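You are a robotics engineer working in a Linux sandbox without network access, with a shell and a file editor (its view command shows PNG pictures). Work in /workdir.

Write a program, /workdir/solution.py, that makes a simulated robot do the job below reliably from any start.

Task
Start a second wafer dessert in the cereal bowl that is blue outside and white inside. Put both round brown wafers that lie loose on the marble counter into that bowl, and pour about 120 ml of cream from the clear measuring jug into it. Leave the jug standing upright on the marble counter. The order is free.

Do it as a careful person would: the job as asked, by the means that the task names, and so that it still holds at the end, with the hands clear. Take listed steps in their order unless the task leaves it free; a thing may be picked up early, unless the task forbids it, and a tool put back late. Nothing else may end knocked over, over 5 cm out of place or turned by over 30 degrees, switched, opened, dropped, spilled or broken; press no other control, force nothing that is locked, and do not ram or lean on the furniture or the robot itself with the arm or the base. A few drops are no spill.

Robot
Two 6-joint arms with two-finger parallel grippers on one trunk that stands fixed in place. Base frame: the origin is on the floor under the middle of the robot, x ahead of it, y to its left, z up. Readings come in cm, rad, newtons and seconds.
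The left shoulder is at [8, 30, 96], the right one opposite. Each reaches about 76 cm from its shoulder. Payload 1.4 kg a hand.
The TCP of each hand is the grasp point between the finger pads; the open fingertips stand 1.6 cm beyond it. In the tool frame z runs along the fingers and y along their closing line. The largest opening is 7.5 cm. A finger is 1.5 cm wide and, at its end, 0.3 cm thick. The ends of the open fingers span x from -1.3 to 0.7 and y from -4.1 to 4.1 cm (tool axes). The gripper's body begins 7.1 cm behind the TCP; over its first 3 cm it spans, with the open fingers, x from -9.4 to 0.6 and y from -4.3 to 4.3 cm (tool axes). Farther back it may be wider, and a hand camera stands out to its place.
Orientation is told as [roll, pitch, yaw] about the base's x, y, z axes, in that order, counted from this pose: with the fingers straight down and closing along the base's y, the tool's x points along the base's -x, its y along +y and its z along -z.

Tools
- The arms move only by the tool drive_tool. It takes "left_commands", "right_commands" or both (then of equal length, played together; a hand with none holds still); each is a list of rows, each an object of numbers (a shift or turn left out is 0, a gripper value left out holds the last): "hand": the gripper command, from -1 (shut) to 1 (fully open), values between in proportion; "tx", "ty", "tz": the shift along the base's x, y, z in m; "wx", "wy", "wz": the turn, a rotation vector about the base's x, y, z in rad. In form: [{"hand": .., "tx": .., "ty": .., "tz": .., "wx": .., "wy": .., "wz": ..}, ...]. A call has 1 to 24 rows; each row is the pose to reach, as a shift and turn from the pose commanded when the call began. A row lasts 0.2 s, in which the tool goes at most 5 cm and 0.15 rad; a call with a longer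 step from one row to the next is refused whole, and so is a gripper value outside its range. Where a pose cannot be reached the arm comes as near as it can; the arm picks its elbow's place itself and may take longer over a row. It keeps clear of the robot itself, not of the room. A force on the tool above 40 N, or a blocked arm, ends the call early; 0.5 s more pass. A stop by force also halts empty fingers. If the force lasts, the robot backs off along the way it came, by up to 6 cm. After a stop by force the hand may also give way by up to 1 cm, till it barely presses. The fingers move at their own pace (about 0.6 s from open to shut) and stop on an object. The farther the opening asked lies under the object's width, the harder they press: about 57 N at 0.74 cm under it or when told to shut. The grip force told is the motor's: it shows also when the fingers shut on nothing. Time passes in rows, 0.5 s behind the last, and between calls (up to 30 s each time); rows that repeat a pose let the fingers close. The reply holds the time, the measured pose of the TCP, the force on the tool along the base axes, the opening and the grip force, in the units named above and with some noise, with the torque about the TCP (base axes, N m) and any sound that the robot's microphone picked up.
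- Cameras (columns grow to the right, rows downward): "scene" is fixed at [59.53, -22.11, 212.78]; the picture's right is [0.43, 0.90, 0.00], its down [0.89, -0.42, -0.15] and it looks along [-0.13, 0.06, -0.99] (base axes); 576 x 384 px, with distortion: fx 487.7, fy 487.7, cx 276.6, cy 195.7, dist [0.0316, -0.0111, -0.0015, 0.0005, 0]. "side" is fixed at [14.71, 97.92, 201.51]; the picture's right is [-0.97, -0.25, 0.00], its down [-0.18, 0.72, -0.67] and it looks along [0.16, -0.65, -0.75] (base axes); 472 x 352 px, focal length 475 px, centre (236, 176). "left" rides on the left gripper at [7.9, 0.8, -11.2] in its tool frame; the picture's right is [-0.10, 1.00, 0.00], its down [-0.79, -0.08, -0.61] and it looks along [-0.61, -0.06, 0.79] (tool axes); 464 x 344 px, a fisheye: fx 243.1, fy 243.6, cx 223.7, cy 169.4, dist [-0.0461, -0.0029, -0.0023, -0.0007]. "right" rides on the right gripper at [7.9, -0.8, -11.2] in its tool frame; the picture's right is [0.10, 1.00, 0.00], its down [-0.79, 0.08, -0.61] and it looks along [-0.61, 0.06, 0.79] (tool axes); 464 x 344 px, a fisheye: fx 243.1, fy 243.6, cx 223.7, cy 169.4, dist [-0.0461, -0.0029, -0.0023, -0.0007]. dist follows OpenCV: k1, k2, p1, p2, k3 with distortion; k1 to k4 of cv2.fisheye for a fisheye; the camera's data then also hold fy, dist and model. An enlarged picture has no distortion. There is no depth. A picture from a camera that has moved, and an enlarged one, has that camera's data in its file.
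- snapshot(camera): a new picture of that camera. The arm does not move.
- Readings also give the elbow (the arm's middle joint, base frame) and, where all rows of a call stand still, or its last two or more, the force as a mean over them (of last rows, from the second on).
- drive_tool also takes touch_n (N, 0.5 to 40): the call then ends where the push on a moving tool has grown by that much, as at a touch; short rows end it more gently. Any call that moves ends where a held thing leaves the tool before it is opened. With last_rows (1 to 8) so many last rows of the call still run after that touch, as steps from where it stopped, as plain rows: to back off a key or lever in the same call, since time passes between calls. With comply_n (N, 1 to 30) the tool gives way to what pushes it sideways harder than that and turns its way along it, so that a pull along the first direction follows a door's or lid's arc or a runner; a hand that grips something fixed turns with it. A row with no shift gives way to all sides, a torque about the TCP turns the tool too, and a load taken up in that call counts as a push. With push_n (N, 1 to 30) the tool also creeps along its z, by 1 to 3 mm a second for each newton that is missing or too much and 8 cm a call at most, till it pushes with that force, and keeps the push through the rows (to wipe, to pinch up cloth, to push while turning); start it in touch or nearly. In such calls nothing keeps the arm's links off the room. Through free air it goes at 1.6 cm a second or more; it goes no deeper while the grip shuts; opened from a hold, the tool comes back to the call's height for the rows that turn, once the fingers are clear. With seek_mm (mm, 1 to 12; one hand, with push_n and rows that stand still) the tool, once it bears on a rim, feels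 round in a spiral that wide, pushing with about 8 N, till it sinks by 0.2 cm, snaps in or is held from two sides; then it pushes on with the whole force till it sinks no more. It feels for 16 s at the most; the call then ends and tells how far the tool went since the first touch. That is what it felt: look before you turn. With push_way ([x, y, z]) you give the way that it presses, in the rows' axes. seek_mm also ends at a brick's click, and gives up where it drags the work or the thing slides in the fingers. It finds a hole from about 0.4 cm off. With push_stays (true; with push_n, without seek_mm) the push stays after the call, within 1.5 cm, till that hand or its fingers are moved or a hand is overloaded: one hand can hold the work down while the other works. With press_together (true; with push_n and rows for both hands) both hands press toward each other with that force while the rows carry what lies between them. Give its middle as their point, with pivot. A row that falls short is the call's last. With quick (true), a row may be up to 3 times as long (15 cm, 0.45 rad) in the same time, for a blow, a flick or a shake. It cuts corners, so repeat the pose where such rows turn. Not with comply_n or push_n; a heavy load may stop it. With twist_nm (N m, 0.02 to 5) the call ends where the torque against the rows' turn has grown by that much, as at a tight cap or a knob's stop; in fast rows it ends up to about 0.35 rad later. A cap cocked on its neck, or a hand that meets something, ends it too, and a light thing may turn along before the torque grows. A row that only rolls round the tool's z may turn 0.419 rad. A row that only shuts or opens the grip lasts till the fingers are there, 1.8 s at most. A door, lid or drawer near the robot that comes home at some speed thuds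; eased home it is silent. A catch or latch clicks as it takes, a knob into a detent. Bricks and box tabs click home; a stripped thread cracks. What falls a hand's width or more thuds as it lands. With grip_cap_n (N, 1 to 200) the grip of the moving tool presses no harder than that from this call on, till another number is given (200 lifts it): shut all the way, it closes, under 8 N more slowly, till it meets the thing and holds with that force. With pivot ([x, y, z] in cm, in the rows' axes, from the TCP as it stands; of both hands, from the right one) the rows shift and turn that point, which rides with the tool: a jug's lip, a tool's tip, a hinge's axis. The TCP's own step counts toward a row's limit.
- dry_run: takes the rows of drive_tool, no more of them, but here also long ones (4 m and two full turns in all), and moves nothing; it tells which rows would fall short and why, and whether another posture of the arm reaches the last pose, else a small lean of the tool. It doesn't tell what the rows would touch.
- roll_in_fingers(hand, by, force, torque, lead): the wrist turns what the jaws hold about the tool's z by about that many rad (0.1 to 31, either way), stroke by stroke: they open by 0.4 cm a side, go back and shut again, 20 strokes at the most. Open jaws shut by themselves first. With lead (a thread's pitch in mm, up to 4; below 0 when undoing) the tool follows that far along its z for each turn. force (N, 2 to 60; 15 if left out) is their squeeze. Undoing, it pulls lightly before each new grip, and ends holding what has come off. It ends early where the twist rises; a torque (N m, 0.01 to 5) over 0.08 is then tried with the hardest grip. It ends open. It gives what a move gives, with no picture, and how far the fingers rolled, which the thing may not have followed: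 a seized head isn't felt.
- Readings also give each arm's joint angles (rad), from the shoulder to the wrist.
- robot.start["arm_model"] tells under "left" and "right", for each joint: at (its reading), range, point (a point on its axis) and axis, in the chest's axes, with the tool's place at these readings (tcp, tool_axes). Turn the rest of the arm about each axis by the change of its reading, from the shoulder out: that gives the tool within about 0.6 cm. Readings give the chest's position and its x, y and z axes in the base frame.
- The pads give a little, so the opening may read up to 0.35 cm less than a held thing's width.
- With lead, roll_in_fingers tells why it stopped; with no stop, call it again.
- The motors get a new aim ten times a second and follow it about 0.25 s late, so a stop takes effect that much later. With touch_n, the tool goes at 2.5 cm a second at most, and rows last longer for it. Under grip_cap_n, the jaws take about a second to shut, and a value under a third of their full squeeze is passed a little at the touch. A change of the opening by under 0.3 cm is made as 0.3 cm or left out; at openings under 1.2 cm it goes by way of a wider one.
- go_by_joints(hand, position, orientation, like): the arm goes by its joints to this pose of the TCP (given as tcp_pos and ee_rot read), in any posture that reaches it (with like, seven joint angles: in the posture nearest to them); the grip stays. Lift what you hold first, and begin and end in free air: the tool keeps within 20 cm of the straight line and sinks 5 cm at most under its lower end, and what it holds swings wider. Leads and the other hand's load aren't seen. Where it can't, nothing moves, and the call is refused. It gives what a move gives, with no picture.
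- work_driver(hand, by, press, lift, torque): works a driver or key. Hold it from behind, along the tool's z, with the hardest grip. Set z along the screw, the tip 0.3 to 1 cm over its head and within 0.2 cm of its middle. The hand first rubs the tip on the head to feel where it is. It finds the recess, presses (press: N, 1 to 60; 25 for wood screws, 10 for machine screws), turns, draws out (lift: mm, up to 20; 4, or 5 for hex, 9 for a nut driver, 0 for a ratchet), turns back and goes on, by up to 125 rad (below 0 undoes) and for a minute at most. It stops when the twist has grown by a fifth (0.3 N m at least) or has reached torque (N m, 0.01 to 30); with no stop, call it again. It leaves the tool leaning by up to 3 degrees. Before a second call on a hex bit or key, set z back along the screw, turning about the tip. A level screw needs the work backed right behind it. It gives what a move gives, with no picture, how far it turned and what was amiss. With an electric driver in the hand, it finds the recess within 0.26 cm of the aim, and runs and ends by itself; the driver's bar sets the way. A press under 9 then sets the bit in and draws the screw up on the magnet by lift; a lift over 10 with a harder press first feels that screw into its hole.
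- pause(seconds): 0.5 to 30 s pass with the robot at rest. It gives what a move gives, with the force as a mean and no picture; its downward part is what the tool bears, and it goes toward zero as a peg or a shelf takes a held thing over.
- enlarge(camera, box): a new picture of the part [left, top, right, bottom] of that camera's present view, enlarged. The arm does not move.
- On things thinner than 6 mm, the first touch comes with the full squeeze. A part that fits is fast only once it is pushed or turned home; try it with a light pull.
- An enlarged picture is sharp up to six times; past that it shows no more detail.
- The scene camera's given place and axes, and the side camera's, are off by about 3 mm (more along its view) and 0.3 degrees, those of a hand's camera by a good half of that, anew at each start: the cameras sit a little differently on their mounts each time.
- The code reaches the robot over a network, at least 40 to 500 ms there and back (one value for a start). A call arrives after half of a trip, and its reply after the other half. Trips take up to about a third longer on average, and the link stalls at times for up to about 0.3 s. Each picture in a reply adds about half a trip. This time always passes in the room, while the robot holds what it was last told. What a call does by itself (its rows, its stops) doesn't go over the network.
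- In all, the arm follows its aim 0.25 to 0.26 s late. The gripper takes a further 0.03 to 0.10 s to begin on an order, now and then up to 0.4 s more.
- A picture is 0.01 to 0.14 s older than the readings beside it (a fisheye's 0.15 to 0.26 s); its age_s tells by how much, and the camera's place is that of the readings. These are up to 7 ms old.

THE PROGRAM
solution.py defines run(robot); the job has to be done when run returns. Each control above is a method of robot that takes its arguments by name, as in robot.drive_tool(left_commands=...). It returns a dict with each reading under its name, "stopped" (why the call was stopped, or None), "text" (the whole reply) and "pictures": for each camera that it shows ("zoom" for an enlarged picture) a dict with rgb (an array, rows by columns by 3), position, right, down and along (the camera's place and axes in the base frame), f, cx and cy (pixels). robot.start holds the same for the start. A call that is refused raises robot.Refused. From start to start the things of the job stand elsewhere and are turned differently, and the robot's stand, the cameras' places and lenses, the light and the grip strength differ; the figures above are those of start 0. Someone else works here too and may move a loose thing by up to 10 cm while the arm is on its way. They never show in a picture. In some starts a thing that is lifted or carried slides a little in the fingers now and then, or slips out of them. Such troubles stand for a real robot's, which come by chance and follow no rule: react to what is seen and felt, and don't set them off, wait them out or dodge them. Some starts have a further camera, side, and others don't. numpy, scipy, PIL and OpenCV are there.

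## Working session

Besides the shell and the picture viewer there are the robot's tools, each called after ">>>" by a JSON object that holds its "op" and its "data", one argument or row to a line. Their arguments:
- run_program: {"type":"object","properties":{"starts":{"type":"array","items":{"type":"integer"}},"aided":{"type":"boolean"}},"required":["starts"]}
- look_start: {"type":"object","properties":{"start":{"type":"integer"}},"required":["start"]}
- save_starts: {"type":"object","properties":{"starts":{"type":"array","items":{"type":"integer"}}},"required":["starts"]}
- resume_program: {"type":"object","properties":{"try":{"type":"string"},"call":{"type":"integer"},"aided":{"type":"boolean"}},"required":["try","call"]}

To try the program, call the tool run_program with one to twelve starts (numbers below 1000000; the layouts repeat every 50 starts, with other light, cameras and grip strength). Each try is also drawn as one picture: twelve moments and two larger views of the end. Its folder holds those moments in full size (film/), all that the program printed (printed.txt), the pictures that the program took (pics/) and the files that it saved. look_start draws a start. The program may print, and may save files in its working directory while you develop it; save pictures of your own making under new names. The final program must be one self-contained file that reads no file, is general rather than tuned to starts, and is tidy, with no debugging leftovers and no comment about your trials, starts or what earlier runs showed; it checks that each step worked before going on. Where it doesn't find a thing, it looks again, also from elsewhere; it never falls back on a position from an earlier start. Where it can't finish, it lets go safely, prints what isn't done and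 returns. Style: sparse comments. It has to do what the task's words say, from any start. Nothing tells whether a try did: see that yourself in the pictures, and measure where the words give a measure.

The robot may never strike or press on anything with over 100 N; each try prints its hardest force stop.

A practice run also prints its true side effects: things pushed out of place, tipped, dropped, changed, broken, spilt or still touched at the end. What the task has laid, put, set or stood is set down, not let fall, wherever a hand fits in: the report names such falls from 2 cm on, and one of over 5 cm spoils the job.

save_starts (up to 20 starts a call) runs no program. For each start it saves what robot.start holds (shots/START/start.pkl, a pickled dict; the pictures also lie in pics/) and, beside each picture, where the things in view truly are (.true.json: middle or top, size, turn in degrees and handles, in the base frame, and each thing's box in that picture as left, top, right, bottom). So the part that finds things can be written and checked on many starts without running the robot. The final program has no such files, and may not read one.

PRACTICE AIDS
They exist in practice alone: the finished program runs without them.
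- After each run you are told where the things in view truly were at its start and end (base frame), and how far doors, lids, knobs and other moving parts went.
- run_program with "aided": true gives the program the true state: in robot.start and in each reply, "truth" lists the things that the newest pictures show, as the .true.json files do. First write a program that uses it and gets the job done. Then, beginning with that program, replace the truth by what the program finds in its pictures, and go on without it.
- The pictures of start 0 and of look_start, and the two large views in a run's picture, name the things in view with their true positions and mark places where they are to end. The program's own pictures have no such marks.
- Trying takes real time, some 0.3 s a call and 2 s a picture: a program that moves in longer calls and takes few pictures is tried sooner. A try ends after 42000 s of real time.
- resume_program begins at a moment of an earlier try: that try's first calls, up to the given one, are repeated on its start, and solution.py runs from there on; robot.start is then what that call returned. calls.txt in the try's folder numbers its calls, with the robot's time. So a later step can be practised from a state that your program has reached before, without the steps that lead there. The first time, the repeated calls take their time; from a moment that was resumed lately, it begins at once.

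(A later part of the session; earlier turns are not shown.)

```bash
cd /workdir; cat src/a_geom.py src/b_things.py
```

```text
"""Puts the two loose wafers into the cereal bowl and pours 120 ml of cream over them."""
import re

import cv2
import numpy as np
from scipy import ndimage
from scipy.spatial import cKDTree
from scipy.spatial.transform import Rotation

# Lengths are in cm, volumes in ml, angles in rad.
COUNTER = 90.0
UP = np.array([0.0, 0.0, 1.0])
rad = np.radians
norm = np.linalg.norm


class Trouble(Exception):
    pass


def turn(v):
    return cv2.Rodrigues(np.asarray(v, float))[0]


def turn_of(R):
    return Rotation.from_matrix(R).as_rotvec()


def about_z(a):
    return turn([0, 0, a])


def heading(a):
    return np.array([np.cos(a), np.sin(a), 0.0])


def bearing(v):
    return np.arctan2(v[1], v[0])


def wrap(a):
    return (a + np.pi) % (2 * np.pi) - np.pi


def unit(v):
    return v / (norm(v, axis=-1, keepdims=True) + 1e-12)


def gap(a, b):
    return norm(np.asarray(a)[..., :2] - np.asarray(b)[..., :2], axis=-1)


def ring(r, z, a):
    return np.stack(np.broadcast_arrays(r * np.cos(a), r * np.sin(a), z), -1)


class Pose:
    def __init__(self, p=(0, 0, 0), R=np.eye(3)):
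        self.p, self.R = np.array(p, float), np.array(R, float)

    def __call__(self, points):
        return np.asarray(points, float) @ self.R.T + self.p

    def __mul__(self, other):
        return Pose(self(other.p), self.R @ other.R)

    def inverse(self):
        return Pose(-self.R.T @ self.p, self.R.T)

    def moved(self, shift=(0, 0, 0), rotation=(0, 0, 0)):
        return Pose(self.p + shift, turn(rotation) @ self.R)

    def plus(self, way):
        return self.moved(way[:3], way[3:])

    def way_to(self, other):
        """The shift and the turn that lead to other."""
        return np.r_[other.p - self.p, turn_of(other.R @ self.R.T)]

    def off(self, other):
        return norm(self.way_to(other).reshape(2, 3), axis=1)

    def toward(self, other, share):
        return self.plus(self.way_to(other) * share)

    @property
    def yaw(self):
        return bearing(self.R[:, 0])

    @property
    def lean(self):
        return np.arccos(np.clip(self.R[2, 2], -1, 1))


class View:
    """A picture with its camera."""

    def __init__(self, picture):
        self.rgb = np.asarray(picture["rgb"], np.float32)
        self.size = np.array(self.rgb.shape[1::-1])
        self.eye = np.array(picture["position"], float)
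        self.axes = np.array([picture["right"], picture["down"], picture["along"]], float)
        self.f = np.array([picture["f"], picture.get("fy", picture["f"])], float)
        self.centre = np.array([picture["cx"], picture["cy"]], float)
        self.dist = picture.get("dist")
        self.fisheye = picture.get("model") == "fisheye"
        self.layers = {}

    def _bend(self, xy):
        if self.dist is None:
            return xy
        k, r2 = self.dist, (xy ** 2).sum(-1, keepdims=True)
        if self.fisheye:
            r = np.sqrt(r2) + 1e-9
            t = np.arctan(r)
            return xy * t * (1 + k[0] * t ** 2 + k[1] * t ** 4 + k[2] * t ** 6 + k[3] * t ** 8) / r
        r2 = np.minimum(r2, 2.0)
        cross = 2 * xy[..., :1] * xy[..., 1:] * np.array([k[2], k[3]])
        return xy * (1 + k[0] * r2 + k[1] * r2 ** 2 + k[4] * r2 ** 3) + cross + (r2 + 2 * xy ** 2) * np.array([k[3], k[2]])

    def project(self, points):
        d = (np.asarray(points, float) - self.eye) @ self.axes.T
        return self._bend(d[..., :2] / np.maximum(d[..., 2:], 1e-3)) * self.f + self.centre

    def rays(self, pixels):
        bent = (np.asarray(pixels, float) - self.centre) / self.f
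        xy = bent.copy()
        for _ in range(0 if self.dist is None else 25):
            xy += (bent - self._bend(xy)) * (1 + (xy ** 2).sum(-1, keepdims=True) * self.fisheye) ** 0.7
        return unit(np.concatenate([xy, np.ones_like(xy[..., :1])], -1) @ self.axes)

    def on_level(self, pixels, z):
        d = self.rays(pixels)
        return self.eye + d * (z - self.eye[2]) / d[..., 2:]

    def shows(self, pixels, margin=2):
        return ((pixels >= margin) & (pixels < self.size - 1 - margin)).all(-1)

    def scale(self, point):
        """Pixels per cm about point."""
        across = np.cross(unit(point - self.eye), self.axes[:2])
        return norm(self.project(point + 0.1 * unit(across)) - self.project(point), axis=1).mean() / 0.1

    def layer(self, name, blur=0.8):
        if (name, blur) not in self.layers:
            r, g, b = np.log(cv2.GaussianBlur(self.rgb, (0, 0), 0.6) + 20).transpose(2, 0, 1)
            image = {"blue": b - r, "red": r - g - np.maximum(g - b, 0), "light": (r + g + b) / 3,
                     "colour": np.dstack([r, g, b])}[name]
            self.layers[name, blur] = cv2.GaussianBlur(image, (0, 0), blur)
        return self.layers[name, blur]


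def sample(image, pixels):
    grid = pixels.reshape(-1, pixels.shape[-2], 2).astype(np.float32)
    values = cv2.remap(image, grid[..., 0], grid[..., 1], cv2.INTER_LINEAR, borderMode=cv2.BORDER_REPLICATE)
    return values.reshape(pixels.shape[:-1] + image.shape[2:])


class Edge:
    """Points of a thing's outline, with what the picture shows across it."""

    def __init__(self, points, along, outward, layer, kind, full, width=0.0):
        self.points, self.along, self.outward = points, along, outward
        self.layer, self.kind, self.full, self.width = layer, kind, full, width

    def in_view(self, view, pose):
        pixels = view.project(pose(self.points))
        t = unit(view.project(pose(self.points + 0.05 * self.along)) - pixels)
        normals = np.stack([t[:, 1], -t[:, 0]], -1)
        out = view.project(pose(self.points + 0.05 * self.outward)) - pixels
        return pixels, normals * np.sign((normals * out).sum(-1, keepdims=True) + 1e-12)

    def response(self, view, pixels, normals, step):
        """From 0 to about 1: how much each pixel looks like this edge."""
        image = view.layer(self.layer, round(3 * step) / 5)
        inner, outer = sample(image, pixels - step * normals), sample(image, pixels + step * normals)
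        if self.kind == "change":
            value = norm(outer - inner, axis=-1)
        elif self.kind in ("rise", "fall"):
            value = (outer - inner) * (1 if self.kind == "rise" else -1)
        else:
            inner, outer = sample(image, pixels - 2 * step * normals), sample(image, pixels + 2 * step * normals)
            middle = sample(image, pixels)
            ridge, valley = middle - np.maximum(inner, outer), np.minimum(inner, outer) - middle
            value = {"ridge": ridge, "valley": valley, "line": np.maximum(ridge, valley)}[self.kind]
        value = np.maximum(value, 0) * view.shows(pixels)
        return value / (value + self.full)


def likely_poses(view, outline, pose, span, swings):
    """Poses shifted across the line of sight, or swung about the eye, whose outlines lie well on the picture."""
    edges, score = outline(pose.inverse()(view.eye)), 0
    middle = pose(np.vstack([edge.points for edge in edges]).mean(0))
    scale = view.scale(middle)
    step = max(1.0, span * scale / 20)
    axis = np.arange(-span * scale, span * scale + 0.1, step)
    shifts = np.stack(np.meshgrid(axis, axis), -1)
    for edge in edges:
        pixels, normals = edge.in_view(view, pose)
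        response = edge.response(view, pixels + shifts[:, :, None], normals, max(step, edge.width * scale))
        score = score + response.sum(-1) / max(len(pixels), 1)
    top = score == ndimage.maximum_filter(score, 5)
    rays, sight = view.rays(view.project(middle) + shifts[top][np.argsort(-score[top])[:3]]), middle - view.eye
    return [Pose(view.eye + ray * norm(sight), turn(swing * np.cross(unit(sight), ray))) * pose.moved(-middle)
            for ray in rays for swing in swings]


def fit(view, outline, prior, spread, search):
    """Finds a thing's outline near prior. Gives the pose and each edge's share of matched points."""
    deeper = 0.45 * min(search, spread[2]) * unit(prior.p - view.eye)
    ways, swings = ((-1, 0, 1), (0, 1)) if norm(deeper) > 0.5 else ((0,), (0,))
    starts = [prior] + [pose for way in ways for pose in likely_poses(view, outline, prior.moved(way * deeper), search, swings)]
    return max((refine(view, outline, prior, spread, start) for start in starts), key=lambda found: sum(found[1]))


def refine(view, outline, prior, spread, pose, spans=(0.6, 0.45, 0.45, 0.3, 0.2, 0.15)):
    spread = np.asarray(spread, float)
    scale = view.scale(pose(np.vstack([edge.points for edge in outline(pose.inverse()(view.eye))]).mean(0)))
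    for span in spans:
        reach = max(3.0, span * scale)
        offsets = np.linspace(-reach, reach, 41)
        found = []
        for edge in outline(pose.inverse()(view.eye)):
            pixels, normals = edge.in_view(view, pose)
            step = max(1.0, reach / 10, edge.width * scale)
            score = edge.response(view, pixels[:, None] + offsets[:, None] * normals[:, None], normals[:, None], step)
            score = ndimage.gaussian_filter1d(score, 1.0, axis=1) * (1 - 0.3 * (offsets / reach) ** 2)
            at = offsets[score.argmax(1)]
            found.append((edge.points, pixels + at[:, None] * normals, normals, score.max(1)))
        points, targets, normals, strength = (np.concatenate(part) for part in zip(*found))

        def misses(p):
            return ((view.project(p(points)) - targets) * normals).sum(-1)

        noise = max(0.8, reach / 4)
        for _ in range(4):
            miss = misses(pose)
            slope = np.stack([(misses(pose.plus(d)) - miss) / 1e-3 for d in np.eye(6) * 1e-3], -1)
            weight = strength ** 2 / (1 + (miss / noise) ** 2) ** 2 / noise ** 2
            pose = pose.plus(np.linalg.solve(slope.T * weight @ slope + np.diag(spread ** -2.0),
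                                             -slope.T @ (weight * miss) - prior.way_to(pose) / spread ** 2))
    good = (np.abs(misses(pose)) < max(1.5, 0.1 * scale)) & (strength > 0.3)
    return pose, [part.mean() if len(part) else 0.0 for part in np.split(good, np.cumsum([len(f[0]) for f in found])[:-1])]


def circle(r, z, angles, *look):
    return Edge(ring(r, z, angles), ring(1, 0, angles + np.pi / 2), ring(1, 0, angles), *look)


def flanks(radii, heights, eye, *look):
    """The silhouette of a round body seen from eye."""
    slope = np.gradient(radii, heights)
    facing = (radii + slope * (eye[2] - heights)) / norm(eye[:2])
    seen = np.abs(facing) < 1
    a = bearing(eye) + np.r_[np.arccos(facing[seen]), -np.arccos(facing[seen])]
    r, z, s = (np.tile(v[seen], 2) for v in (radii, heights, slope))
    points, outward = ring(r, z, a), unit(ring(1, -s, a))
    return Edge(points, unit(np.cross(outward, points - eye)), outward, *look)


# Shapes, as heights and radii over each thing's foot. The jug's x axis points to its handle.
BOWL_RIM = 6.8
BOWL_OUTSIDE = ([0, 0.8, 1.5, 2.5, 3.5, 4.5, 5.5, 6.5, 6.8], [3.4, 3.6, 4.6, 5.7, 6.4, 6.9, 7.2, 7.4, 7.45])
BOWL_INSIDE = ([0.75, 0.95, 1.5, 2.5, 3.13, 4.12, 5.5, 6.8], [3.0, 3.42, 4.15, 5.25, 5.75, 6.33, 6.85, 7.1])
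JUG_RIM = 14.42
JUG_OUTSIDE = ([0, JUG_RIM], [5.02, 5.97])
JUG_INSIDE = ([0.35, JUG_RIM], [4.84, 5.77])
JUG_MARKS = np.array([2.0, 3.6, 5.13, 6.62, 8.04, 9.42, 10.74, 12.03])
JUG_LIP = np.array([-7.1, 0, JUG_RIM])
JUG_BAR = 9.45
WAFER = ([0.0, 0.15, 0.3, 0.45, 0.6, 0.7, 0.8], [1.42, 1.42, 1.33, 1.15, 0.88, 0.62, 0.0])
AROUND = np.linspace(-np.pi, np.pi, 72, endpoint=False)
PLACES = np.stack(np.meshgrid(np.arange(28, 82, 0.5), np.arange(-52, 48, 0.5), [COUNTER], indexing="ij"), -1)[:, :, 0]
STANDING = [2, 2, 1e-3, 1e-4, 1e-4, 1e-3]
FROM_HAND = [2, 2, 2, 0.07, 0.07, 1e-3]


def radius(shape, z):
    return np.interp(z, *shape)


def content(shape, level):
    z = np.linspace(shape[0][0], max(level, shape[0][0]), 60)
    return np.pi * np.mean(radius(shape, z) ** 2) * (z[-1] - z[0])


def shell(shape):
    return np.vstack([ring(radius(shape, z), z, AROUND[::2]) for z in np.linspace(0, shape[0][-1], 14)])


def jug_rim(a):
    return ring(5.88 + 1.21 * np.exp(-(wrap(a - np.pi) / 0.31) ** 2), JUG_RIM, a)


BOWL_BODY = np.vstack([shell(BOWL_OUTSIDE), shell(BOWL_INSIDE)])
JUG_HANDLE = np.array([(x, y, z) for y in (-0.7, 0.7) for x, z in
                       [(9.45, z) for z in np.arange(3.5, 13)] + [(x, 13.4) for x in np.arange(6, 10)]])
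JUG_BODY = np.vstack([shell(JUG_OUTSIDE), jug_rim(AROUND), JUG_HANDLE])


def facing(eye, half):
    return bearing(eye) + np.linspace(-half, half, 30)


def bowl_from_above(eye):
    return [circle(7.33, BOWL_RIM, AROUND, "blue", "rise", 0.06)]


def bowl_from_aside(eye):
    z, near = np.arange(1, 6.6, 0.25), facing(eye, 1.3)
    return [circle(7.3, BOWL_RIM, near, "blue", "rise", 0.1),
            circle(7.3, BOWL_RIM, near + np.pi, "colour", "change", 0.1),
            flanks(radius(BOWL_OUTSIDE, z), z, eye, "blue", "fall", 0.1)]


def jug_from_above(eye):
    a = np.r_[AROUND, np.pi + np.linspace(-0.5, 0.5, 24)]
    along = unit(jug_rim(a + 0.01) - jug_rim(a))
    return [Edge(jug_rim(a), along, ring(1, 0, a), "light", "valley", 0.06)]


def jug_top(eye):
    z, rim = np.linspace(5, 14, 16), jug_from_above(eye)[0]
    return [Edge(rim.points, rim.along, rim.outward, "light", "line", 0.06),
            flanks(radius(JUG_OUTSIDE, z), z, eye, "colour", "change", 0.1)]


def wafer_outline(eye):
    z, near = np.linspace(0.05, 0.78, 25), facing(eye, 1.4)
    return [circle(1.42, 0.05, near, "blue", "rise", 0.15), flanks(radius(WAFER, z), z, eye, "blue", "rise", 0.15)]


def at_places(view, image, points):
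    pixels = view.project(PLACES.reshape(-1, 1, 3) + points)
    return (sample(image.astype(np.float32), pixels) * view.shows(pixels)).mean(-1).reshape(PLACES.shape[:2])


def edge_at_places(view, edge):
    points = PLACES.reshape(-1, 1, 3) + edge.points
    pixels = view.project(points)
    normals = unit(view.project(points + 0.05 * edge.outward) - pixels)
    return edge.response(view, pixels, normals, 1.0).mean(-1).reshape(PLACES.shape[:2])


def peaks(score, least, most=3):
    score = ndimage.gaussian_filter(score, 0.5)
    top = (score == ndimage.maximum_filter(score, 7)) & (score > least)
    return PLACES[top][np.argsort(-score[top])[:most]]


def tints(view):
    """The picture's log colours against those of the marble."""
    colour = view.layer("colour", 0.3)
    pixels = view.project(PLACES[30:70:2, ::2].reshape(-1, 3))
    return (colour - np.median(sample(colour, pixels[view.shows(pixels)][None])[0], 0)).transpose(2, 0, 1)


def bowl_candidates(view):
    r, g, b = tints(view)
    white = (np.abs(r - b) < 0.35) & (g > -0.5)
    inside = np.vstack([ring(k, BOWL_RIM, AROUND[::4]) for k in (2.5, 4.5, 6.3)])
    return peaks(edge_at_places(view, bowl_from_above(None)[0]) * at_places(view, white, inside) ** 2, 0.2)


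def jug_candidates(view):
    return peaks(edge_at_places(view, circle(5.88, JUG_RIM, AROUND, "light", "valley", 0.05)), 0.15)


def wafer_candidates(view):
    r, g, b = tints(view)
    brown = np.minimum(r - g, g - b) > 0.14
    inside = np.vstack([ring(k, 0.4, AROUND[::9]) for k in (0.4, 0.9)])
    beside = np.vstack([ring(k, 0.4, AROUND[::4]) for k in (2.3, 3.0)])
    return peaks(at_places(view, brown, inside) - 2 * at_places(view, r - b > 0.3, beside), 0.4, 6)


def on_jug(places, outward, *look):
    """An edge on the jug's wall, from azimuths in degrees, heights, and outward ways as (round, up)."""
    (a, z), (sideways, upward) = np.transpose(places), np.transpose(outward)
    tangent = ring(1, 0, rad(a) + np.pi / 2)
    return Edge(ring(radius(JUG_OUTSIDE, z), z, rad(a)), upward[:, None] * tangent + sideways[:, None] * UP,
                sideways[:, None] * tangent + upward[:, None] * UP, *look)


def jug_scale():
    """The red marks, their numbers, and the ends of both."""
    marks, numbers, ends = [], [], []
    for i, z in enumerate(JUG_MARKS):
        marks += [((a, z), (0, 1)) for a in np.arange(-109, -94 if i % 2 else -101, 2.5)]
        if i % 2:
            numbers += [((a, z), (0, 1)) for a in np.linspace(-88.5, -79, 5)]
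            ends += [((-67 if i == 7 else -77, z + dz), (1, 0)) for dz in np.linspace(-0.12, 0.12, 5)]
        else:
            ends += [((-100.7, z), (1, 0))] * 2
    return [on_jug(*zip(*marks), "red", "ridge", 0.04, 0.05), on_jug(*zip(*numbers), "red", "ridge", 0.04, 0.28),
            on_jug(*zip(*ends), "red", "fall", 0.04, 0.2)]


def jug_from_aside(eye):
    z, low = np.linspace(3, 13.5, 10), np.linspace(0.5, 2.2, 8)
    return jug_scale() + [circle(4.85, 0.35, facing(eye, 1.1), "light", "fall", 0.1),
                          flanks(radius(JUG_INSIDE, low), low, eye, "colour", "change", 0.1),
                          flanks(radius(JUG_OUTSIDE, z), z, eye, "colour", "change", 0.2)]


def jug_in_hand(eye):
    z = np.linspace(0.5, 9.5, 16)
    return jug_scale() + [circle(5.0, 0.03, facing(eye, 1.1), "colour", "change", 0.1),
                          flanks(radius(JUG_OUTSIDE, z), z, eye, "colour", "change", 0.1)]


def cavity():
    z = np.arange(0.4, JUG_RIM, 0.1)
    r, a = np.sqrt((np.arange(400) + 0.5) / 400), np.arange(400) * 2.39996
    wall = radius(JUG_INSIDE, z)[:, None]
    return ring(wall * r, z[:, None], a + 7 * z[:, None]).reshape(-1, 3), np.repeat(np.pi * wall ** 2 * 0.1 / 400, 400)


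JUG_CELLS, JUG_CELL_SIZES = cavity()


def cream_volume(up, height):
    """What the jug holds under the plane at height along up, in the jug's frame."""
    return JUG_CELL_SIZES @ np.clip((height - JUG_CELLS @ up) / 0.2 + 0.5, 0, 1)


def cream_height(up, volume):
    heights = JUG_CELLS @ up
    order = np.argsort(heights)
    return np.interp(volume, np.cumsum(JUG_CELL_SIZES[order]), heights[order])


def shore(up, height):
    """Points where that plane meets the jug's wall and floor, and how they move as it rises."""
    a = np.linspace(0, 2 * np.pi, 1440, endpoint=False)
    rising = ring(0.066, 1, a)
    points = ring(4.817, 0, a)
    points += rising * ((height - points @ up) / (rising @ up))[:, None]
    dry = points[:, 2] < JUG_INSIDE[0][0]
    points[dry] = ring(JUG_INSIDE[1][0], JUG_INSIDE[0][0], a[dry])
    rising[dry] = up * [1, 1, 0]
    rising /= (rising @ up)[:, None]
    points += rising * (height - points @ up)[:, None]
    run = np.r_[0, np.cumsum(norm(np.diff(points, axis=0), axis=1))]
    even = np.searchsorted(run, np.linspace(0, run[-1], 150, endpoint=False))
    return points[even], rising[even]


def gauge(view, jug, up, volume, span, lean):
    """The cream's surface within span and lean of the given one: its normal, the volume, and how well it shows."""
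    points, rising = shore(up, cream_height(up, volume))
    along = unit(np.roll(points, 1, 0) - np.roll(points, -1, 0))
    low = points[:, 2] < 8.5
    edge = Edge(points[low], along[low], rising[low], "colour", "change", 0.08)
    middle = edge.points.mean(0)
    rises = np.arange(-1, 1, 0.04 / (span + 9 * lean + 0.3)) * (span + 9 * lean + 0.3)
    pixels = view.project(jug(edge.points[:, None] + rises[:, None] * edge.outward[:, None]))
    response = edge.response(view, pixels, edge.in_view(view, jug)[1][:, None], max(1.2, 0.07 * view.scale(jug(middle))))
    response -= ndimage.uniform_filter1d(response, 25, axis=1)
    side, grid = unit(np.cross(up, [0, 1, 0])), np.arange(-lean, lean + 1e-6, 0.01)
    leans = (grid[:, None, None] * side + grid[:, None] * np.cross(up, side)).reshape(-1, 3)
    lifts = np.arange(-span, span + 1e-6, 0.04)
    at = (lifts[:, None, None] - leans @ (edge.points - middle).T - rises[0]) / 0.04
    score = sample(response, np.stack(np.broadcast_arrays(at, np.arange(len(edge.points))), -1)).mean(-1)
    best = np.unravel_index(score.argmax(), score.shape)[0]
    weight = np.maximum(score - 0.8 * score.max(), 1e-9) * (np.abs(lifts - lifts[best]) < 0.25)[:, None]
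    middle = middle + np.average(lifts, weights=weight.sum(1)) * up
    up = unit(up + np.average(leans, axis=0, weights=weight.sum(0)))
    return up, cream_volume(up, middle @ up), score.max()


def standing_volume(view, jug):
    """The cream in the upright jug, seen from well above its surface."""
    top = min(jug.inverse()(view.eye)[2] - 1.5, 8.0)
    return gauge(view, jug, UP, content(JUG_INSIDE, (top + 1) / 2), (top - 1) / 2, 0.02)[1:]


def bowl_level(view, bowl):
    """The height of the cream's outermost edge on the bowl's wall, and how well it shows."""
    levels, a = np.arange(0.8, 5.2, 0.02), np.linspace(0, 2 * np.pi, 120, endpoint=False)[:, None]
    pixels, outer = (view.project(bowl(ring(radius(BOWL_INSIDE, levels) + more, levels, a))) for more in (0, 0.05))
    response = Edge(None, None, None, "light", "fall", 0.05).response(view, pixels, unit(outer - pixels), 1.2)
    score = ndimage.gaussian_filter1d(response.mean(0), 2.0)
    score -= np.median(score)
    i = np.flatnonzero((score == ndimage.maximum_filter1d(score, 15)) & (score >= 0.7 * score.max()))[-1]
    return levels[i], score[i]


def brown_in_bowl(view, bowl):
    """The places in the bowl, 0.2 cm apart, that wafers cover."""
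    cells = np.stack(np.meshgrid(*[np.arange(-6.4, 6.5, 0.2)] * 2, [1.5]), -1).reshape(-1, 3)
    cells = cells[gap(cells, [0, 0]) < 6.4]
    blue = sample(view.layer("blue"), view.project(bowl(cells))[None])[0]
    return cells[blue < np.median(blue) - 0.2]


def fit_bowl(view, place):
    bowl, (rim,) = fit(view, bowl_from_above, Pose(place), STANDING, search=2.0)
    across = sample(view.layer("blue", 0.3), view.project(bowl(ring(np.arange(6.8, 8.2, 0.05), BOWL_RIM, AROUND[:, None]))))
    blue = np.mean(across.max(1) - np.maximum(across[:, 0], np.minimum(across[:, -1], 0.3)) > 0.08)
    return bowl, min(rim, 2 * blue)


def fit_jug(view, place):
    place = fit(view, lambda eye: [circle(5.88, JUG_RIM, AROUND, "light", "valley", 0.06)], Pose(place), STANDING, 2.0)[0].p
    rim = jug_from_above(None)[0]
    turned = [Pose(place, about_z(a)) for a in AROUND]
    scores = [rim.response(view, *(part[None] for part in rim.in_view(view, pose)), 2.0).sum() for pose in turned]
    jug = turned[np.argmax(scores)]
    jug, (share,) = refine(view, jug_from_above, jug, STANDING[:5] + [0.06], jug, (0.4, 0.3, 0.2, 0.15))
    return jug, share


def tipped(azimuth, tilt):
    return about_z(azimuth + np.pi) @ turn([0, -tilt, 0])


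def brimming_tilt(volume):
    """The tilt at which the jug holds just that much."""
    tilts = rad(np.arange(88, 10, -4))
    return np.interp(volume, [cream_volume(up, JUG_LIP @ up) for up in (tipped(0, a)[2] for a in tilts)], tilts)
```

```bash
cd /workdir; cat src/c_arm.py src/d_scene.py src/e_wafer.py
```

```text
DOWN = np.diag([-1.0, 1.0, -1.0])
HAND_CAMERA = (7.9, 0, -11.2)
ELBOW_STRAIGHT = 0.45
JOINT_MARGIN = 0.07
JOINT_PLAY = np.array([0, 0.021, 0.014, 0.03, 0, 0])
RESTING_LEAD = 5.0
ROW_KEYS = ("tx", "ty", "tz", "wx", "wy", "wz")


def aim(azimuth, pitch):
    """Fingers that lean by pitch from straight down toward azimuth, and close level."""
    return about_z(azimuth) @ turn([0, -pitch, 0]) @ DOWN


def backed(pose, distance):
    return pose.moved(-distance * pose.R[:, 2])


def line(a, b, step=2.0, swing=0.08):
    n = max(1, int(np.ceil((a.off(b) / (step, swing)).max())))
    return [a.toward(b, (i + 1) / n) for i in range(n)]


def hand_balls(opening):
    """The hand as balls (x, y, z, radius) in the tool's frame."""
    finger = [(-0.4, 0.15, 1.0, 0.1), (-0.8, 0.4, -1.5, 0.7), (-0.8, 0.8, -4, 1.2), (-3.5, 0.8, -4.5, 1.3),
              (-0.9, 1.0, -6.3, 1.5), (-4.4, 1.0, -6.5, 1.5), (-8, 1.0, -6.8, 1.5)]
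    balls = [(x, side * (opening / 2 + y), z, r) for x, y, z, r in finger for side in (-1, 1)]
    balls += [(x, y, -8.9, 2.0) for x in (-1.2, -4.4, -7.6) for y in (-2.5, 0, 2.5)]
    balls += [(-4.4, 0, -13, 3.5), (-9.5, 0, -12, 2.5), (-4.4, 0, -18, 4.5), (-4.4, 0, -24, 5.5),
              (1, 0, -13, 1.0), (4.5, 0, -12, 1.0), (*HAND_CAMERA, 1.8)]
    return np.array(balls)


def hand_at(poses, opening):
    balls = hand_balls(opening)
    return np.array([pose(balls[:, :3]) for pose in poses]), balls[:, 3]


def clearance(poses, opening, things):
    """For each pose, the room between the hand and the points of things or the counter."""
    points, radii = hand_at(poses, opening)
    room = points[..., 2] - COUNTER + 2.0 * (radii < 1.25) * (hand_balls(opening)[:, 2] > -5)
    if len(things):
        room = np.minimum(room, cKDTree(things).query(points, distance_upper_bound=12)[0])
    return (room - radii).min(1)


class Chain:
    """An arm's kinematics, for many poses at once."""

    def __init__(self, model, chest):
        self.live = norm(model["axis"], axis=1) > 0.5
        self.rest, self.limits, points, axes = (np.array(model[k], float)[self.live] for k in ("at", "range", "point", "axis"))
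        self.points, self.axes = points + chest, unit(axes)
        self.limits[2, 0] = ELBOW_STRAIGHT
        self.limits += [JOINT_MARGIN, -JOINT_MARGIN]
        self.tool = Pose(np.array(model["tcp"]) + chest, Rotation.from_matrix(np.transpose(model["tool_axes"])).as_matrix())

    def forward(self, joints):
        R, t = np.tile(np.eye(3), (len(joints), 1, 1)), np.zeros((len(joints), 3))
        places, axes = [], []
        for axis, point, angle in zip(self.axes, self.points, (joints - self.rest).T):
            places.append(R @ point + t)
            axes.append(R @ axis)
            R = R @ Rotation.from_rotvec(angle[:, None] * axis).as_matrix()
            t = places[-1] - R @ point
        return R @ self.tool.p + t, R @ self.tool.R, np.stack(places, 1), np.stack(axes, 1)

    def poses(self, joints):
        return [Pose(p, R) for p, R in zip(*self.forward(joints)[:2])]

    def solve(self, poses):
        """The joints for each pose, and their slack to the limits (below 0 where it is out of reach)."""
        goal_p, goal_R = np.array([pose.p for pose in poses]), np.array([pose.R for pose in poses])
        joints = np.tile(self.rest, (len(poses), 1))
        for _ in range(22):
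            p, R, places, axes = self.forward(joints)
            miss = np.c_[(goal_p - p) / 20, turn_of(goal_R @ R.transpose(0, 2, 1))]
            slope = np.concatenate([np.cross(axes, p[:, None] - places) / 20, axes], -1)
            pull = (slope @ miss[..., None])[..., 0]
            slope *= ~((joints <= self.limits[:, 0]) & (pull < 0) | (joints >= self.limits[:, 1]) & (pull > 0))[..., None]
            damping = (1e-3 + 0.5 * norm(miss, axis=1))[:, None, None] * np.eye(6)
            step = np.linalg.solve(slope @ slope.transpose(0, 2, 1) + damping, slope @ miss[..., None])[..., 0]
            step *= np.minimum(1, 0.4 / (np.abs(step).max(1, keepdims=True) + 1e-9))
            joints = np.clip(joints + step, *self.limits.T)
        slack = np.minimum(joints - self.limits[:, 0], self.limits[:, 1] - joints).min(1)
        return joints, slack - 5 * norm(miss, axis=1)

    def sweep(self, a, b):
        """Poses along an even motion of the joints, short enough for rows."""
        trial = self.poses(np.linspace(a, b, 11))
        longest = np.max([x.off(y) for x, y in zip(trial, trial[1:])], 0)
        return self.poses(np.linspace(a, b, 2 + int(10 * (longest / (3.0, 0.11)).max())))[1:]


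class Arm:
    def __init__(self, rig, side):
        self.rig, self.side, self.sign = rig, side, 1 if side == "left" else -1
        start = rig.robot.start
        self.chain = Chain(start["arm_model"][side], np.array(start["chest position"]))
        self.aimed, self.eased = self.pose, np.zeros(6)

    def read(self, name):
        return np.array(self.rig.state[f"{self.side}_{name}"], float)

    @property
    def pose(self):
        return Pose(self.read("tcp_pos"), Rotation.from_euler("xyz", self.read("ee_rot")).as_matrix() @ DOWN)

    @property
    def joints(self):
        return self.read("joint angles")[self.chain.live]

    @property
    def width(self):
        return float(self.read("width"))

    @property
    def lead(self):
        """How far the command lies ahead of the soft arm."""
        return self.pose.way_to(self.aimed)

    def command(self, poses, opening=None, **options):
        """Drives through these commanded poses. Tells whether the arm could reach them all."""
        self.eased = np.zeros(6)
        for i in range(0, len(poses), 24):
            lead, batch = self.lead, poses[i:i + 24]
            rows = [dict(zip(ROW_KEYS, (self.aimed.way_to(pose) / [100, 100, 100, 1, 1, 1]).tolist())) for pose in batch]
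            for row in rows if opening is not None else []:
                row["hand"] = float(np.clip(opening / 3.75 - 1, -1, 1))
            reply = self.rig.call("drive_tool", **{self.side + "_commands": rows}, **options)
            if reply["stopped"]:
                self.aimed = self.pose.plus(0.4 * lead)
                raise Trouble(f"the move {reply['stopped'].split(';')[0]}")
            short = re.search(r"\(row (\d+):.*? short by ([\d.]+) cm and ([\d.]+) rad", reply["text"])
            if short:
                row, *lack = map(float, short.groups())
                last, wanted = ([self.aimed] + batch)[int(row) - 1:int(row) + 1]
                self.aimed = wanted.toward(last, min(1, max(np.array(lack) / np.add(last.off(wanted), [0.01, 0.02]))))
                return False
            self.aimed = batch[-1]
        return True

    def follow(self, poses, start=None, **options):
        """Drives along poses that begin at start, with the command's present lead."""
        start = start or self.pose
        rise = poses[-1].p[2] - start.p[2]
        first = self.aimed.plus(self.eased * (rise > -0.3))
        lead = start.way_to(first)
        poses = [first] * bool(self.eased.any()) + [pose.plus(lead) for pose in poses]
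        # A command left far over a loaded arm counts as a block. It is eased while friction holds the arm.
        share = np.clip((lead[2] + np.clip(rise, 0, 3) - RESTING_LEAD) / 2.5, 0, 1)
        if share < 0.2:
            return self.command(poses, **options)
        high, low = self.chain.poses(np.array([self.joints, self.joints + share * JOINT_PLAY]))
        reached = self.command(poses + poses[-1:] + [poses[-1].plus(high.way_to(low))] * 2, **options)
        self.eased = low.way_to(high) * reached
        return reached

    def glide(self, *goals, step=2.0, swing=0.08):
        return self.follow([pose for a, b in zip((self.pose,) + goals, goals) for pose in line(a, b, step, swing)])

    def settle(self, goal, near, tries=3, step=1.0):
        for _ in range(tries):
            if np.all(self.pose.off(goal) < (near, 0.03)):
                break
            self.glide(goal, step=step, swing=0.05)
        if self.pose.off(goal)[0] > near + 1.5:
            raise Trouble(f"the {self.side} hand doesn't get to its place")

    def grip(self, opening, **options):
        self.command([self.aimed] * 3, opening, **options)

    def route(self, goal, things, opening):
        here, routes = self.pose, []
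        ends = clearance([here, goal], opening, things)
        for up, down in ((0, 0), (6, 0), (0, 6), (6, 6), (12, 12), (20, 20)):
            stops = [backed(end, rise / 2).moved(UP * rise * 0.7) for end, rise in ((here, up), (goal, down)) if rise]
            joints = [self.joints, *self.chain.solve(stops + [goal])[0]]
            poses = [pose for a, b in zip(joints, joints[1:]) for pose in self.chain.sweep(a, b)]
            from_ends = np.array([[norm(pose.p - end.p) for end in (here, goal)] for pose in poses])
            needed = np.minimum(3.0, (ends - 0.5 + 0.2 * from_ends).min(1))
            routes.append((min(0, (clearance(poses, opening, things) - needed).min()), -len(poses), poses))
        lack, _, poses = max(routes, key=lambda route: route[:2])
        if lack < -1.5:
            raise Trouble(f"the {self.side} hand has no free way")
        return poses

    def travel(self, goal, things, opening=None):
        """Goes by the joints to goal, over the things."""
        for _ in range(4):
            poses = self.route(goal, things, max(self.width, opening or 0))
            self.follow(poses, self.chain.poses(self.joints[None])[0], opening=opening)
            if np.all(self.pose.off(poses[-1]) < (3.5, 0.2)):
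                return
        raise Trouble(f"the {self.side} hand doesn't get to its place")


class Rig:
    """The robot with its latest readings, its arms and its cameras."""

    def __init__(self, robot):
        self.robot, self.state = robot, dict(robot.start)
        self.arms = {side: Arm(self, side) for side in ("left", "right")}
        self.seen = {name: View(picture) for name, picture in robot.start["pictures"].items()}
        self.mounts = {side: arm.pose.inverse() * Pose(self.seen[side].eye, self.seen[side].axes.T)
                       for side, arm in self.arms.items()}

    def call(self, name, **arguments):
        try:
            reply = getattr(self.robot, name)(**arguments)
        except self.robot.Refused as refusal:
            raise Trouble(f"{name} was refused: {refusal}")
        self.state.update(reply)
        return reply

    def look(self, camera):
        return View(self.call("snapshot", camera=camera)["pictures"][camera])

    def close_look(self, camera, points, margin):
        """An enlarged picture of these points and of what lies within margin of them."""
        lens = self.seen[camera]
        if camera in self.arms:
            place = self.arms[camera].pose * self.mounts[camera]
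            lens.eye, lens.axes = place.p, place.R.T
        d = (np.atleast_2d(points) - lens.eye) @ lens.axes.T
        depth = np.maximum(d[:, 2:], 1.0)
        window = np.clip([((d[:, :2] - margin) / depth).min(0), ((d[:, :2] + margin) / depth).max(0)], -2, 2)
        widest = np.abs(window).max(0)
        widest *= min(1, 1.95 / norm(widest))
        (x0, y0), (x1, y1) = np.clip(window, -widest, widest)
        corners = lens.project(lens.eye + np.array([[[x, y, 1] for x in (x0, x1)] for y in (y0, y1)]) @ lens.axes)
        low = np.maximum([corners[:, 0, 0].max(), corners[0, :, 1].max()], 0)
        high = np.minimum([corners[:, 1, 0].min(), corners[1, :, 1].min()], lens.size)
        if (high - low).min() < 16:
            return self.look(camera)
        return View(self.call("enlarge", camera=camera, box=[int(round(v)) for v in (*low, *high)])["pictures"]["zoom"])


def apart(points, others):
    return cKDTree(others).query(points)[0].min()


class Scene:
    """Where the things stand, and the hands' ways among them."""

    def __init__(self, rig):
        self.rig, self.arms = rig, list(rig.arms.values())
        self.bowl = self.jug = None
        self.wafers, self.brown, self.cream = [], np.zeros((0, 3)), np.nan

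    def things(self):
        bodies = ((self.bowl, BOWL_BODY), (self.jug, JUG_BODY))
        return np.vstack([np.zeros((0, 3))] + [pose(body) for pose, body in bodies if pose])

    def merits(self, arm, paths, opening, things=None):
        """How well each path suits the arm, by its slack in the joints and its room."""
        poses = [pose for path in paths for pose in path]
        slack = arm.chain.solve(poses)[1].reshape(len(paths), -1).min(1)
        room = clearance(poses, opening, self.things() if things is None else things).reshape(len(paths), -1).min(1)
        return np.where((slack > 0.0) & (room > 0.3), 6 * np.minimum(slack, 0.28) + 1.5 * np.minimum(room, 2.0), -np.inf)

    def park(self, arm):
        goal = Pose([26, 42 * arm.sign, 110], aim(0.3 * arm.sign, rad(30)))
        if arm.pose.off(goal)[0] > 5:
            arm.travel(goal, self.things())

    def cameras(self):
        """The scene camera, then others, each brought to where it overlooks the counter."""
        yield from (name for name in ("scene", "side") if name in self.rig.seen)
        for arm in self.arms:
            arm.travel(Pose([40, 14 * arm.sign, 116], aim(0, rad(12))), self.things(), 7.5)
            yield arm.side
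            self.park(arm)

    def locate(self, camera, view, candidates, measure):
        for place in candidates(view):
            close = self.rig.close_look(camera, place + 8 * UP, 11)
            pose, share = measure(close, place)
            note("locate", camera, measure.__name__, pose.p, np.degrees(pose.yaw), share)
            if share > 0.4:
                return pose, close
        return None, None

    def find_bowl(self, camera="scene", view=None):
        bowl, close = self.locate(camera, view or self.rig.look(camera), bowl_candidates, fit_bowl)
        if bowl:
            self.bowl = Pose(bowl.p)
            self.brown, (level, sure) = brown_in_bowl(close, self.bowl), bowl_level(close, self.bowl)
            # Cream at rest climbs the wall a little.
            self.cream = content(BOWL_INSIDE, level - 0.26) if sure > 0.2 else np.nan
            note("calm", level, sure)
        return bool(bowl)

    @property
    def wafers_in_bowl(self):
        return len(self.brown) * 0.2 ** 2 / (np.pi * WAFER[1][0] ** 2)

    def survey(self, wafers_due):
        """Finds the bowl, the jug and, if any are due, loose wafers."""
        for arm in self.arms:
            self.park(arm)
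        has_bowl, jug, self.wafers = False, None, []
        for camera in self.cameras():
            view = self.rig.look(camera)
            has_bowl = has_bowl or self.find_bowl(camera, view)
            jug = jug or self.locate(camera, view, jug_candidates, fit_jug)[0]
            self.jug = jug or self.jug
            self.wafers = self.wafers or list(wafer_candidates(view))
            if has_bowl and jug:
                self.wafers = [place for place in self.wafers if gap(place, self.bowl.p) > 6.5]
                if self.wafers or not wafers_due or self.wafers_in_bowl > 1.6:
                    break
        for arm in self.arms:
            self.park(arm)
        note("survey", self.wafers, self.wafers_in_bowl)
        if not (has_bowl and jug):
            raise Trouble("the upright jug isn't found" if has_bowl else "the bowl isn't found")

    def sight(self, arm, outline, expected, spread, search):
        """A thing's pose among the arm's own readings, each edge's share that shows, and the hand camera's view."""
        eye = (arm.pose * self.rig.mounts[arm.side]).p
        points = np.vstack([edge.points for edge in outline(expected.inverse()(eye))])
        view = self.rig.close_look(arm.side, expected(points), search + 0.5)
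        pose, shares = fit(view, outline, expected, spread, search)
        note("sight", outline.__name__, pose.p, pose.p - expected.p, np.degrees(turn_of(pose.R @ expected.R.T)), np.array(shares))
        return pose, shares, view


FINGERTIP = np.array([0.6, 0, 1.6])
WAFER_OPENING = 4.8
RELEASE_OPENING = 3.8
WAFER_GRIP = 5


def pinch(point, azimuth, pitch):
    """The hand with the low corners of its fingertips at the two sides of a wafer on point."""
    R = aim(azimuth, pitch)
    return Pose(point - R @ FINGERTIP - 0.08 * heading(azimuth), R)


def above(hand, height):
    back = backed(hand, 0.7 * height)
    return back.moved((height + hand.p[2] - back.p[2]) * UP)


def over_rim(hand):
    back = backed(hand, 4.0)
    return back.moved((BOWL_RIM + 3.2 - back.p[2]) * UP)


class WaferMove:
    """Lays one wafer into the bowl."""

    def __init__(self, scene, place):
        self.scene, self.wafer = scene, Pose(place)
        options = [(azimuth, pitch) for azimuth in rad(np.arange(-90, 91, 10)) for pitch in rad(np.r_[25:46:5, 48, 51])]
        paths = [[above(pinch(place, *option), height) for height in (0, 3, 6)] for option in options]
        plans = []
        for arm in scene.arms:
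            merits = scene.merits(arm, paths, WAFER_OPENING) - [4 * abs(pitch - rad(33)) for _, pitch in options]
            azimuth, pitch = options[merits.argmax()]
            if merits.max() > -np.inf:
                merit, release = self.plan_release(arm, pitch)
                plans.append((merits.max() + merit, arm, azimuth, pitch, release))
        note("plan", [(p[0], p[1].side, *np.degrees(p[2:4])) for p in plans])
        if all(plan[0] == -np.inf for plan in plans):
            raise Trouble("no hand can take the wafer to the bowl")
        _, self.arm, self.azimuth, self.pitch, self.release = max(plans, key=lambda plan: plan[0])
        self.hand = pinch(np.zeros(3), self.azimuth, self.pitch)

    def plan_release(self, arm, held_pitch):
        """The merit and the pose, in the bowl's frame, of the best way to lay the wafer on a free spot."""
        hands, costs = [], []
        for azimuth in rad(np.arange(-90, 91, 15)):
            for ahead, aside in ((-1.6, 0), (1.0, -1.5), (1.0, 1.5), (2.4, 0)):
                spot = about_z(azimuth) @ [ahead, aside, BOWL_INSIDE[0][0]]
                taken = np.sum(gap(self.scene.brown, spot) < 1.4) > 10
                for pitch in rad(np.arange(20, 71, 5)):
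                    for drop in (0.4, 0.9, 1.4, 2.0, 3.0):
                        drop = max(drop, 0.8 * taken + 0.3, 1.4 * abs(np.sin(pitch - held_pitch)) + 0.2)
                        hands.append(pinch(spot + drop * UP, azimuth, pitch))
                        costs.append(1.5 * drop + 2 * (drop > 1.5) + 2 * (drop > 2.5) + taken)
        paths = [[self.scene.bowl * hand, self.scene.bowl * over_rim(hand)] for hand in hands]
        merits = self.scene.merits(arm, paths, RELEASE_OPENING) - costs
        return merits.max(), hands[merits.argmax()]

    def held(self):
        return 1.9 < self.arm.width < 3.3

    def sight(self, spread, search):
        self.wafer, shares, _ = self.scene.sight(self.arm, wafer_outline, self.wafer, spread, search)
        if np.mean(shares) < 0.4:
            raise Trouble("the wafer isn't where it was seen")

    def touch_down(self):
        """Sets the fingertips on the counter again and again, till they stand at the wafer's middle."""
        arm = self.arm
        arm.settle((self.wafer * self.hand).moved(0.8 * UP - 0.15 * heading(self.azimuth)), 0.2)
        hover = arm.aimed
        for tolerance in (0.12, 0.14, 0.17, 0.2, 0.3):
            stops = [arm.aimed] + [hover.moved(height * UP) for height in (1.0, -2.6, -1.9)]
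            if not arm.command([pose for a, b in zip(stops, stops[1:]) for pose in line(a, b, 0.6)]):
                break
            self.sight([2, 2, 2, 0.02, 0.02, 1e-3], 0.8)
            ahead, aside, up = ((self.wafer * self.hand).p - arm.pose.p) @ about_z(self.azimuth)
            # A wafer that seems to lie over the fingertips has been judged too near.
            ahead += 0.5 * up
            note("miss", ahead, aside, up, arm.lead)
            if abs(ahead) < tolerance and abs(aside) < 0.55:
                return
            hover = hover.moved(about_z(self.azimuth) @ [ahead, aside, 0])
        raise Trouble("the fingertips don't get to the wafer's middle")

    def pick(self):
        arm, hand = self.arm, self.hand
        arm.travel(self.wafer * above(hand, 6), self.scene.things(), WAFER_OPENING)
        for height, near, search in ((6, 0.8, 3.0), (2, 0.25, 1.0)):
            arm.settle(self.wafer * above(hand, height), near)
            self.sight(FROM_HAND, search)
        self.touch_down()
        arm.grip(0, grip_cap_n=WAFER_GRIP)
        note("shut", arm.width, arm.read("finger_force"))
        if self.held():
            arm.glide(arm.pose.moved(2.5 * UP), (self.wafer * above(hand, 3)).moved(2 * UP), step=0.8)
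        if not self.held():
            raise Trouble("the wafer isn't held")

    def reach_bowl(self):
        """Brings the wafer over the bowl. Gives the bowl as the hand sees it, or None."""
        bowl = self.scene.bowl
        self.arm.travel(bowl * over_rim(self.release), self.scene.things())
        for search in (3.5, 1.0):
            bowl, shares, _ = self.scene.sight(self.arm, bowl_from_aside, bowl, FROM_HAND, search)
            if np.mean(shares) < 0.55 or gap(bowl.p, self.scene.bowl.p) > 4:
                return None
            if search > 1:
                self.arm.settle(bowl * over_rim(self.release), 0.4)
        return bowl

    def lay(self):
        arm = self.arm
        for _ in range(3):
            bowl = self.reach_bowl()
            if bowl:
                break
            arm.travel(self.wafer * above(self.hand, 10), self.scene.things())
            self.scene.find_bowl()
            merit, self.release = self.plan_release(arm, self.pitch)
            if merit == -np.inf:
                break
        if not bowl:
            raise Trouble("the bowl isn't where the hand can reach into it")
        goal = bowl * self.release
        arm.settle(goal.moved(1.8 * UP), 0.3, tries=2)
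        arm.settle(goal, 0.3, tries=2, step=0.5)
        note("low", arm.pose.p - goal.p, arm.width, self.release(FINGERTIP), np.degrees(np.arccos(-goal.R[2, 2])))
        if not self.held():
            raise Trouble("the wafer has slipped out")
        arm.grip(RELEASE_OPENING)
        arm.glide(arm.pose.moved(2 * UP), bowl * over_rim(self.release), step=1.2)

    def lay_back(self):
        self.arm.travel(self.wafer * above(self.hand, 3), self.scene.things())
        self.arm.settle(self.wafer * self.hand, 0.4, step=0.5)

    def run(self):
        try:
            self.pick()
            self.lay()
        except Trouble:
            if self.held():
                self.lay_back()
            self.arm.grip(WAFER_OPENING)
            self.arm.glide(above(self.arm.pose, 5))
            raise
```

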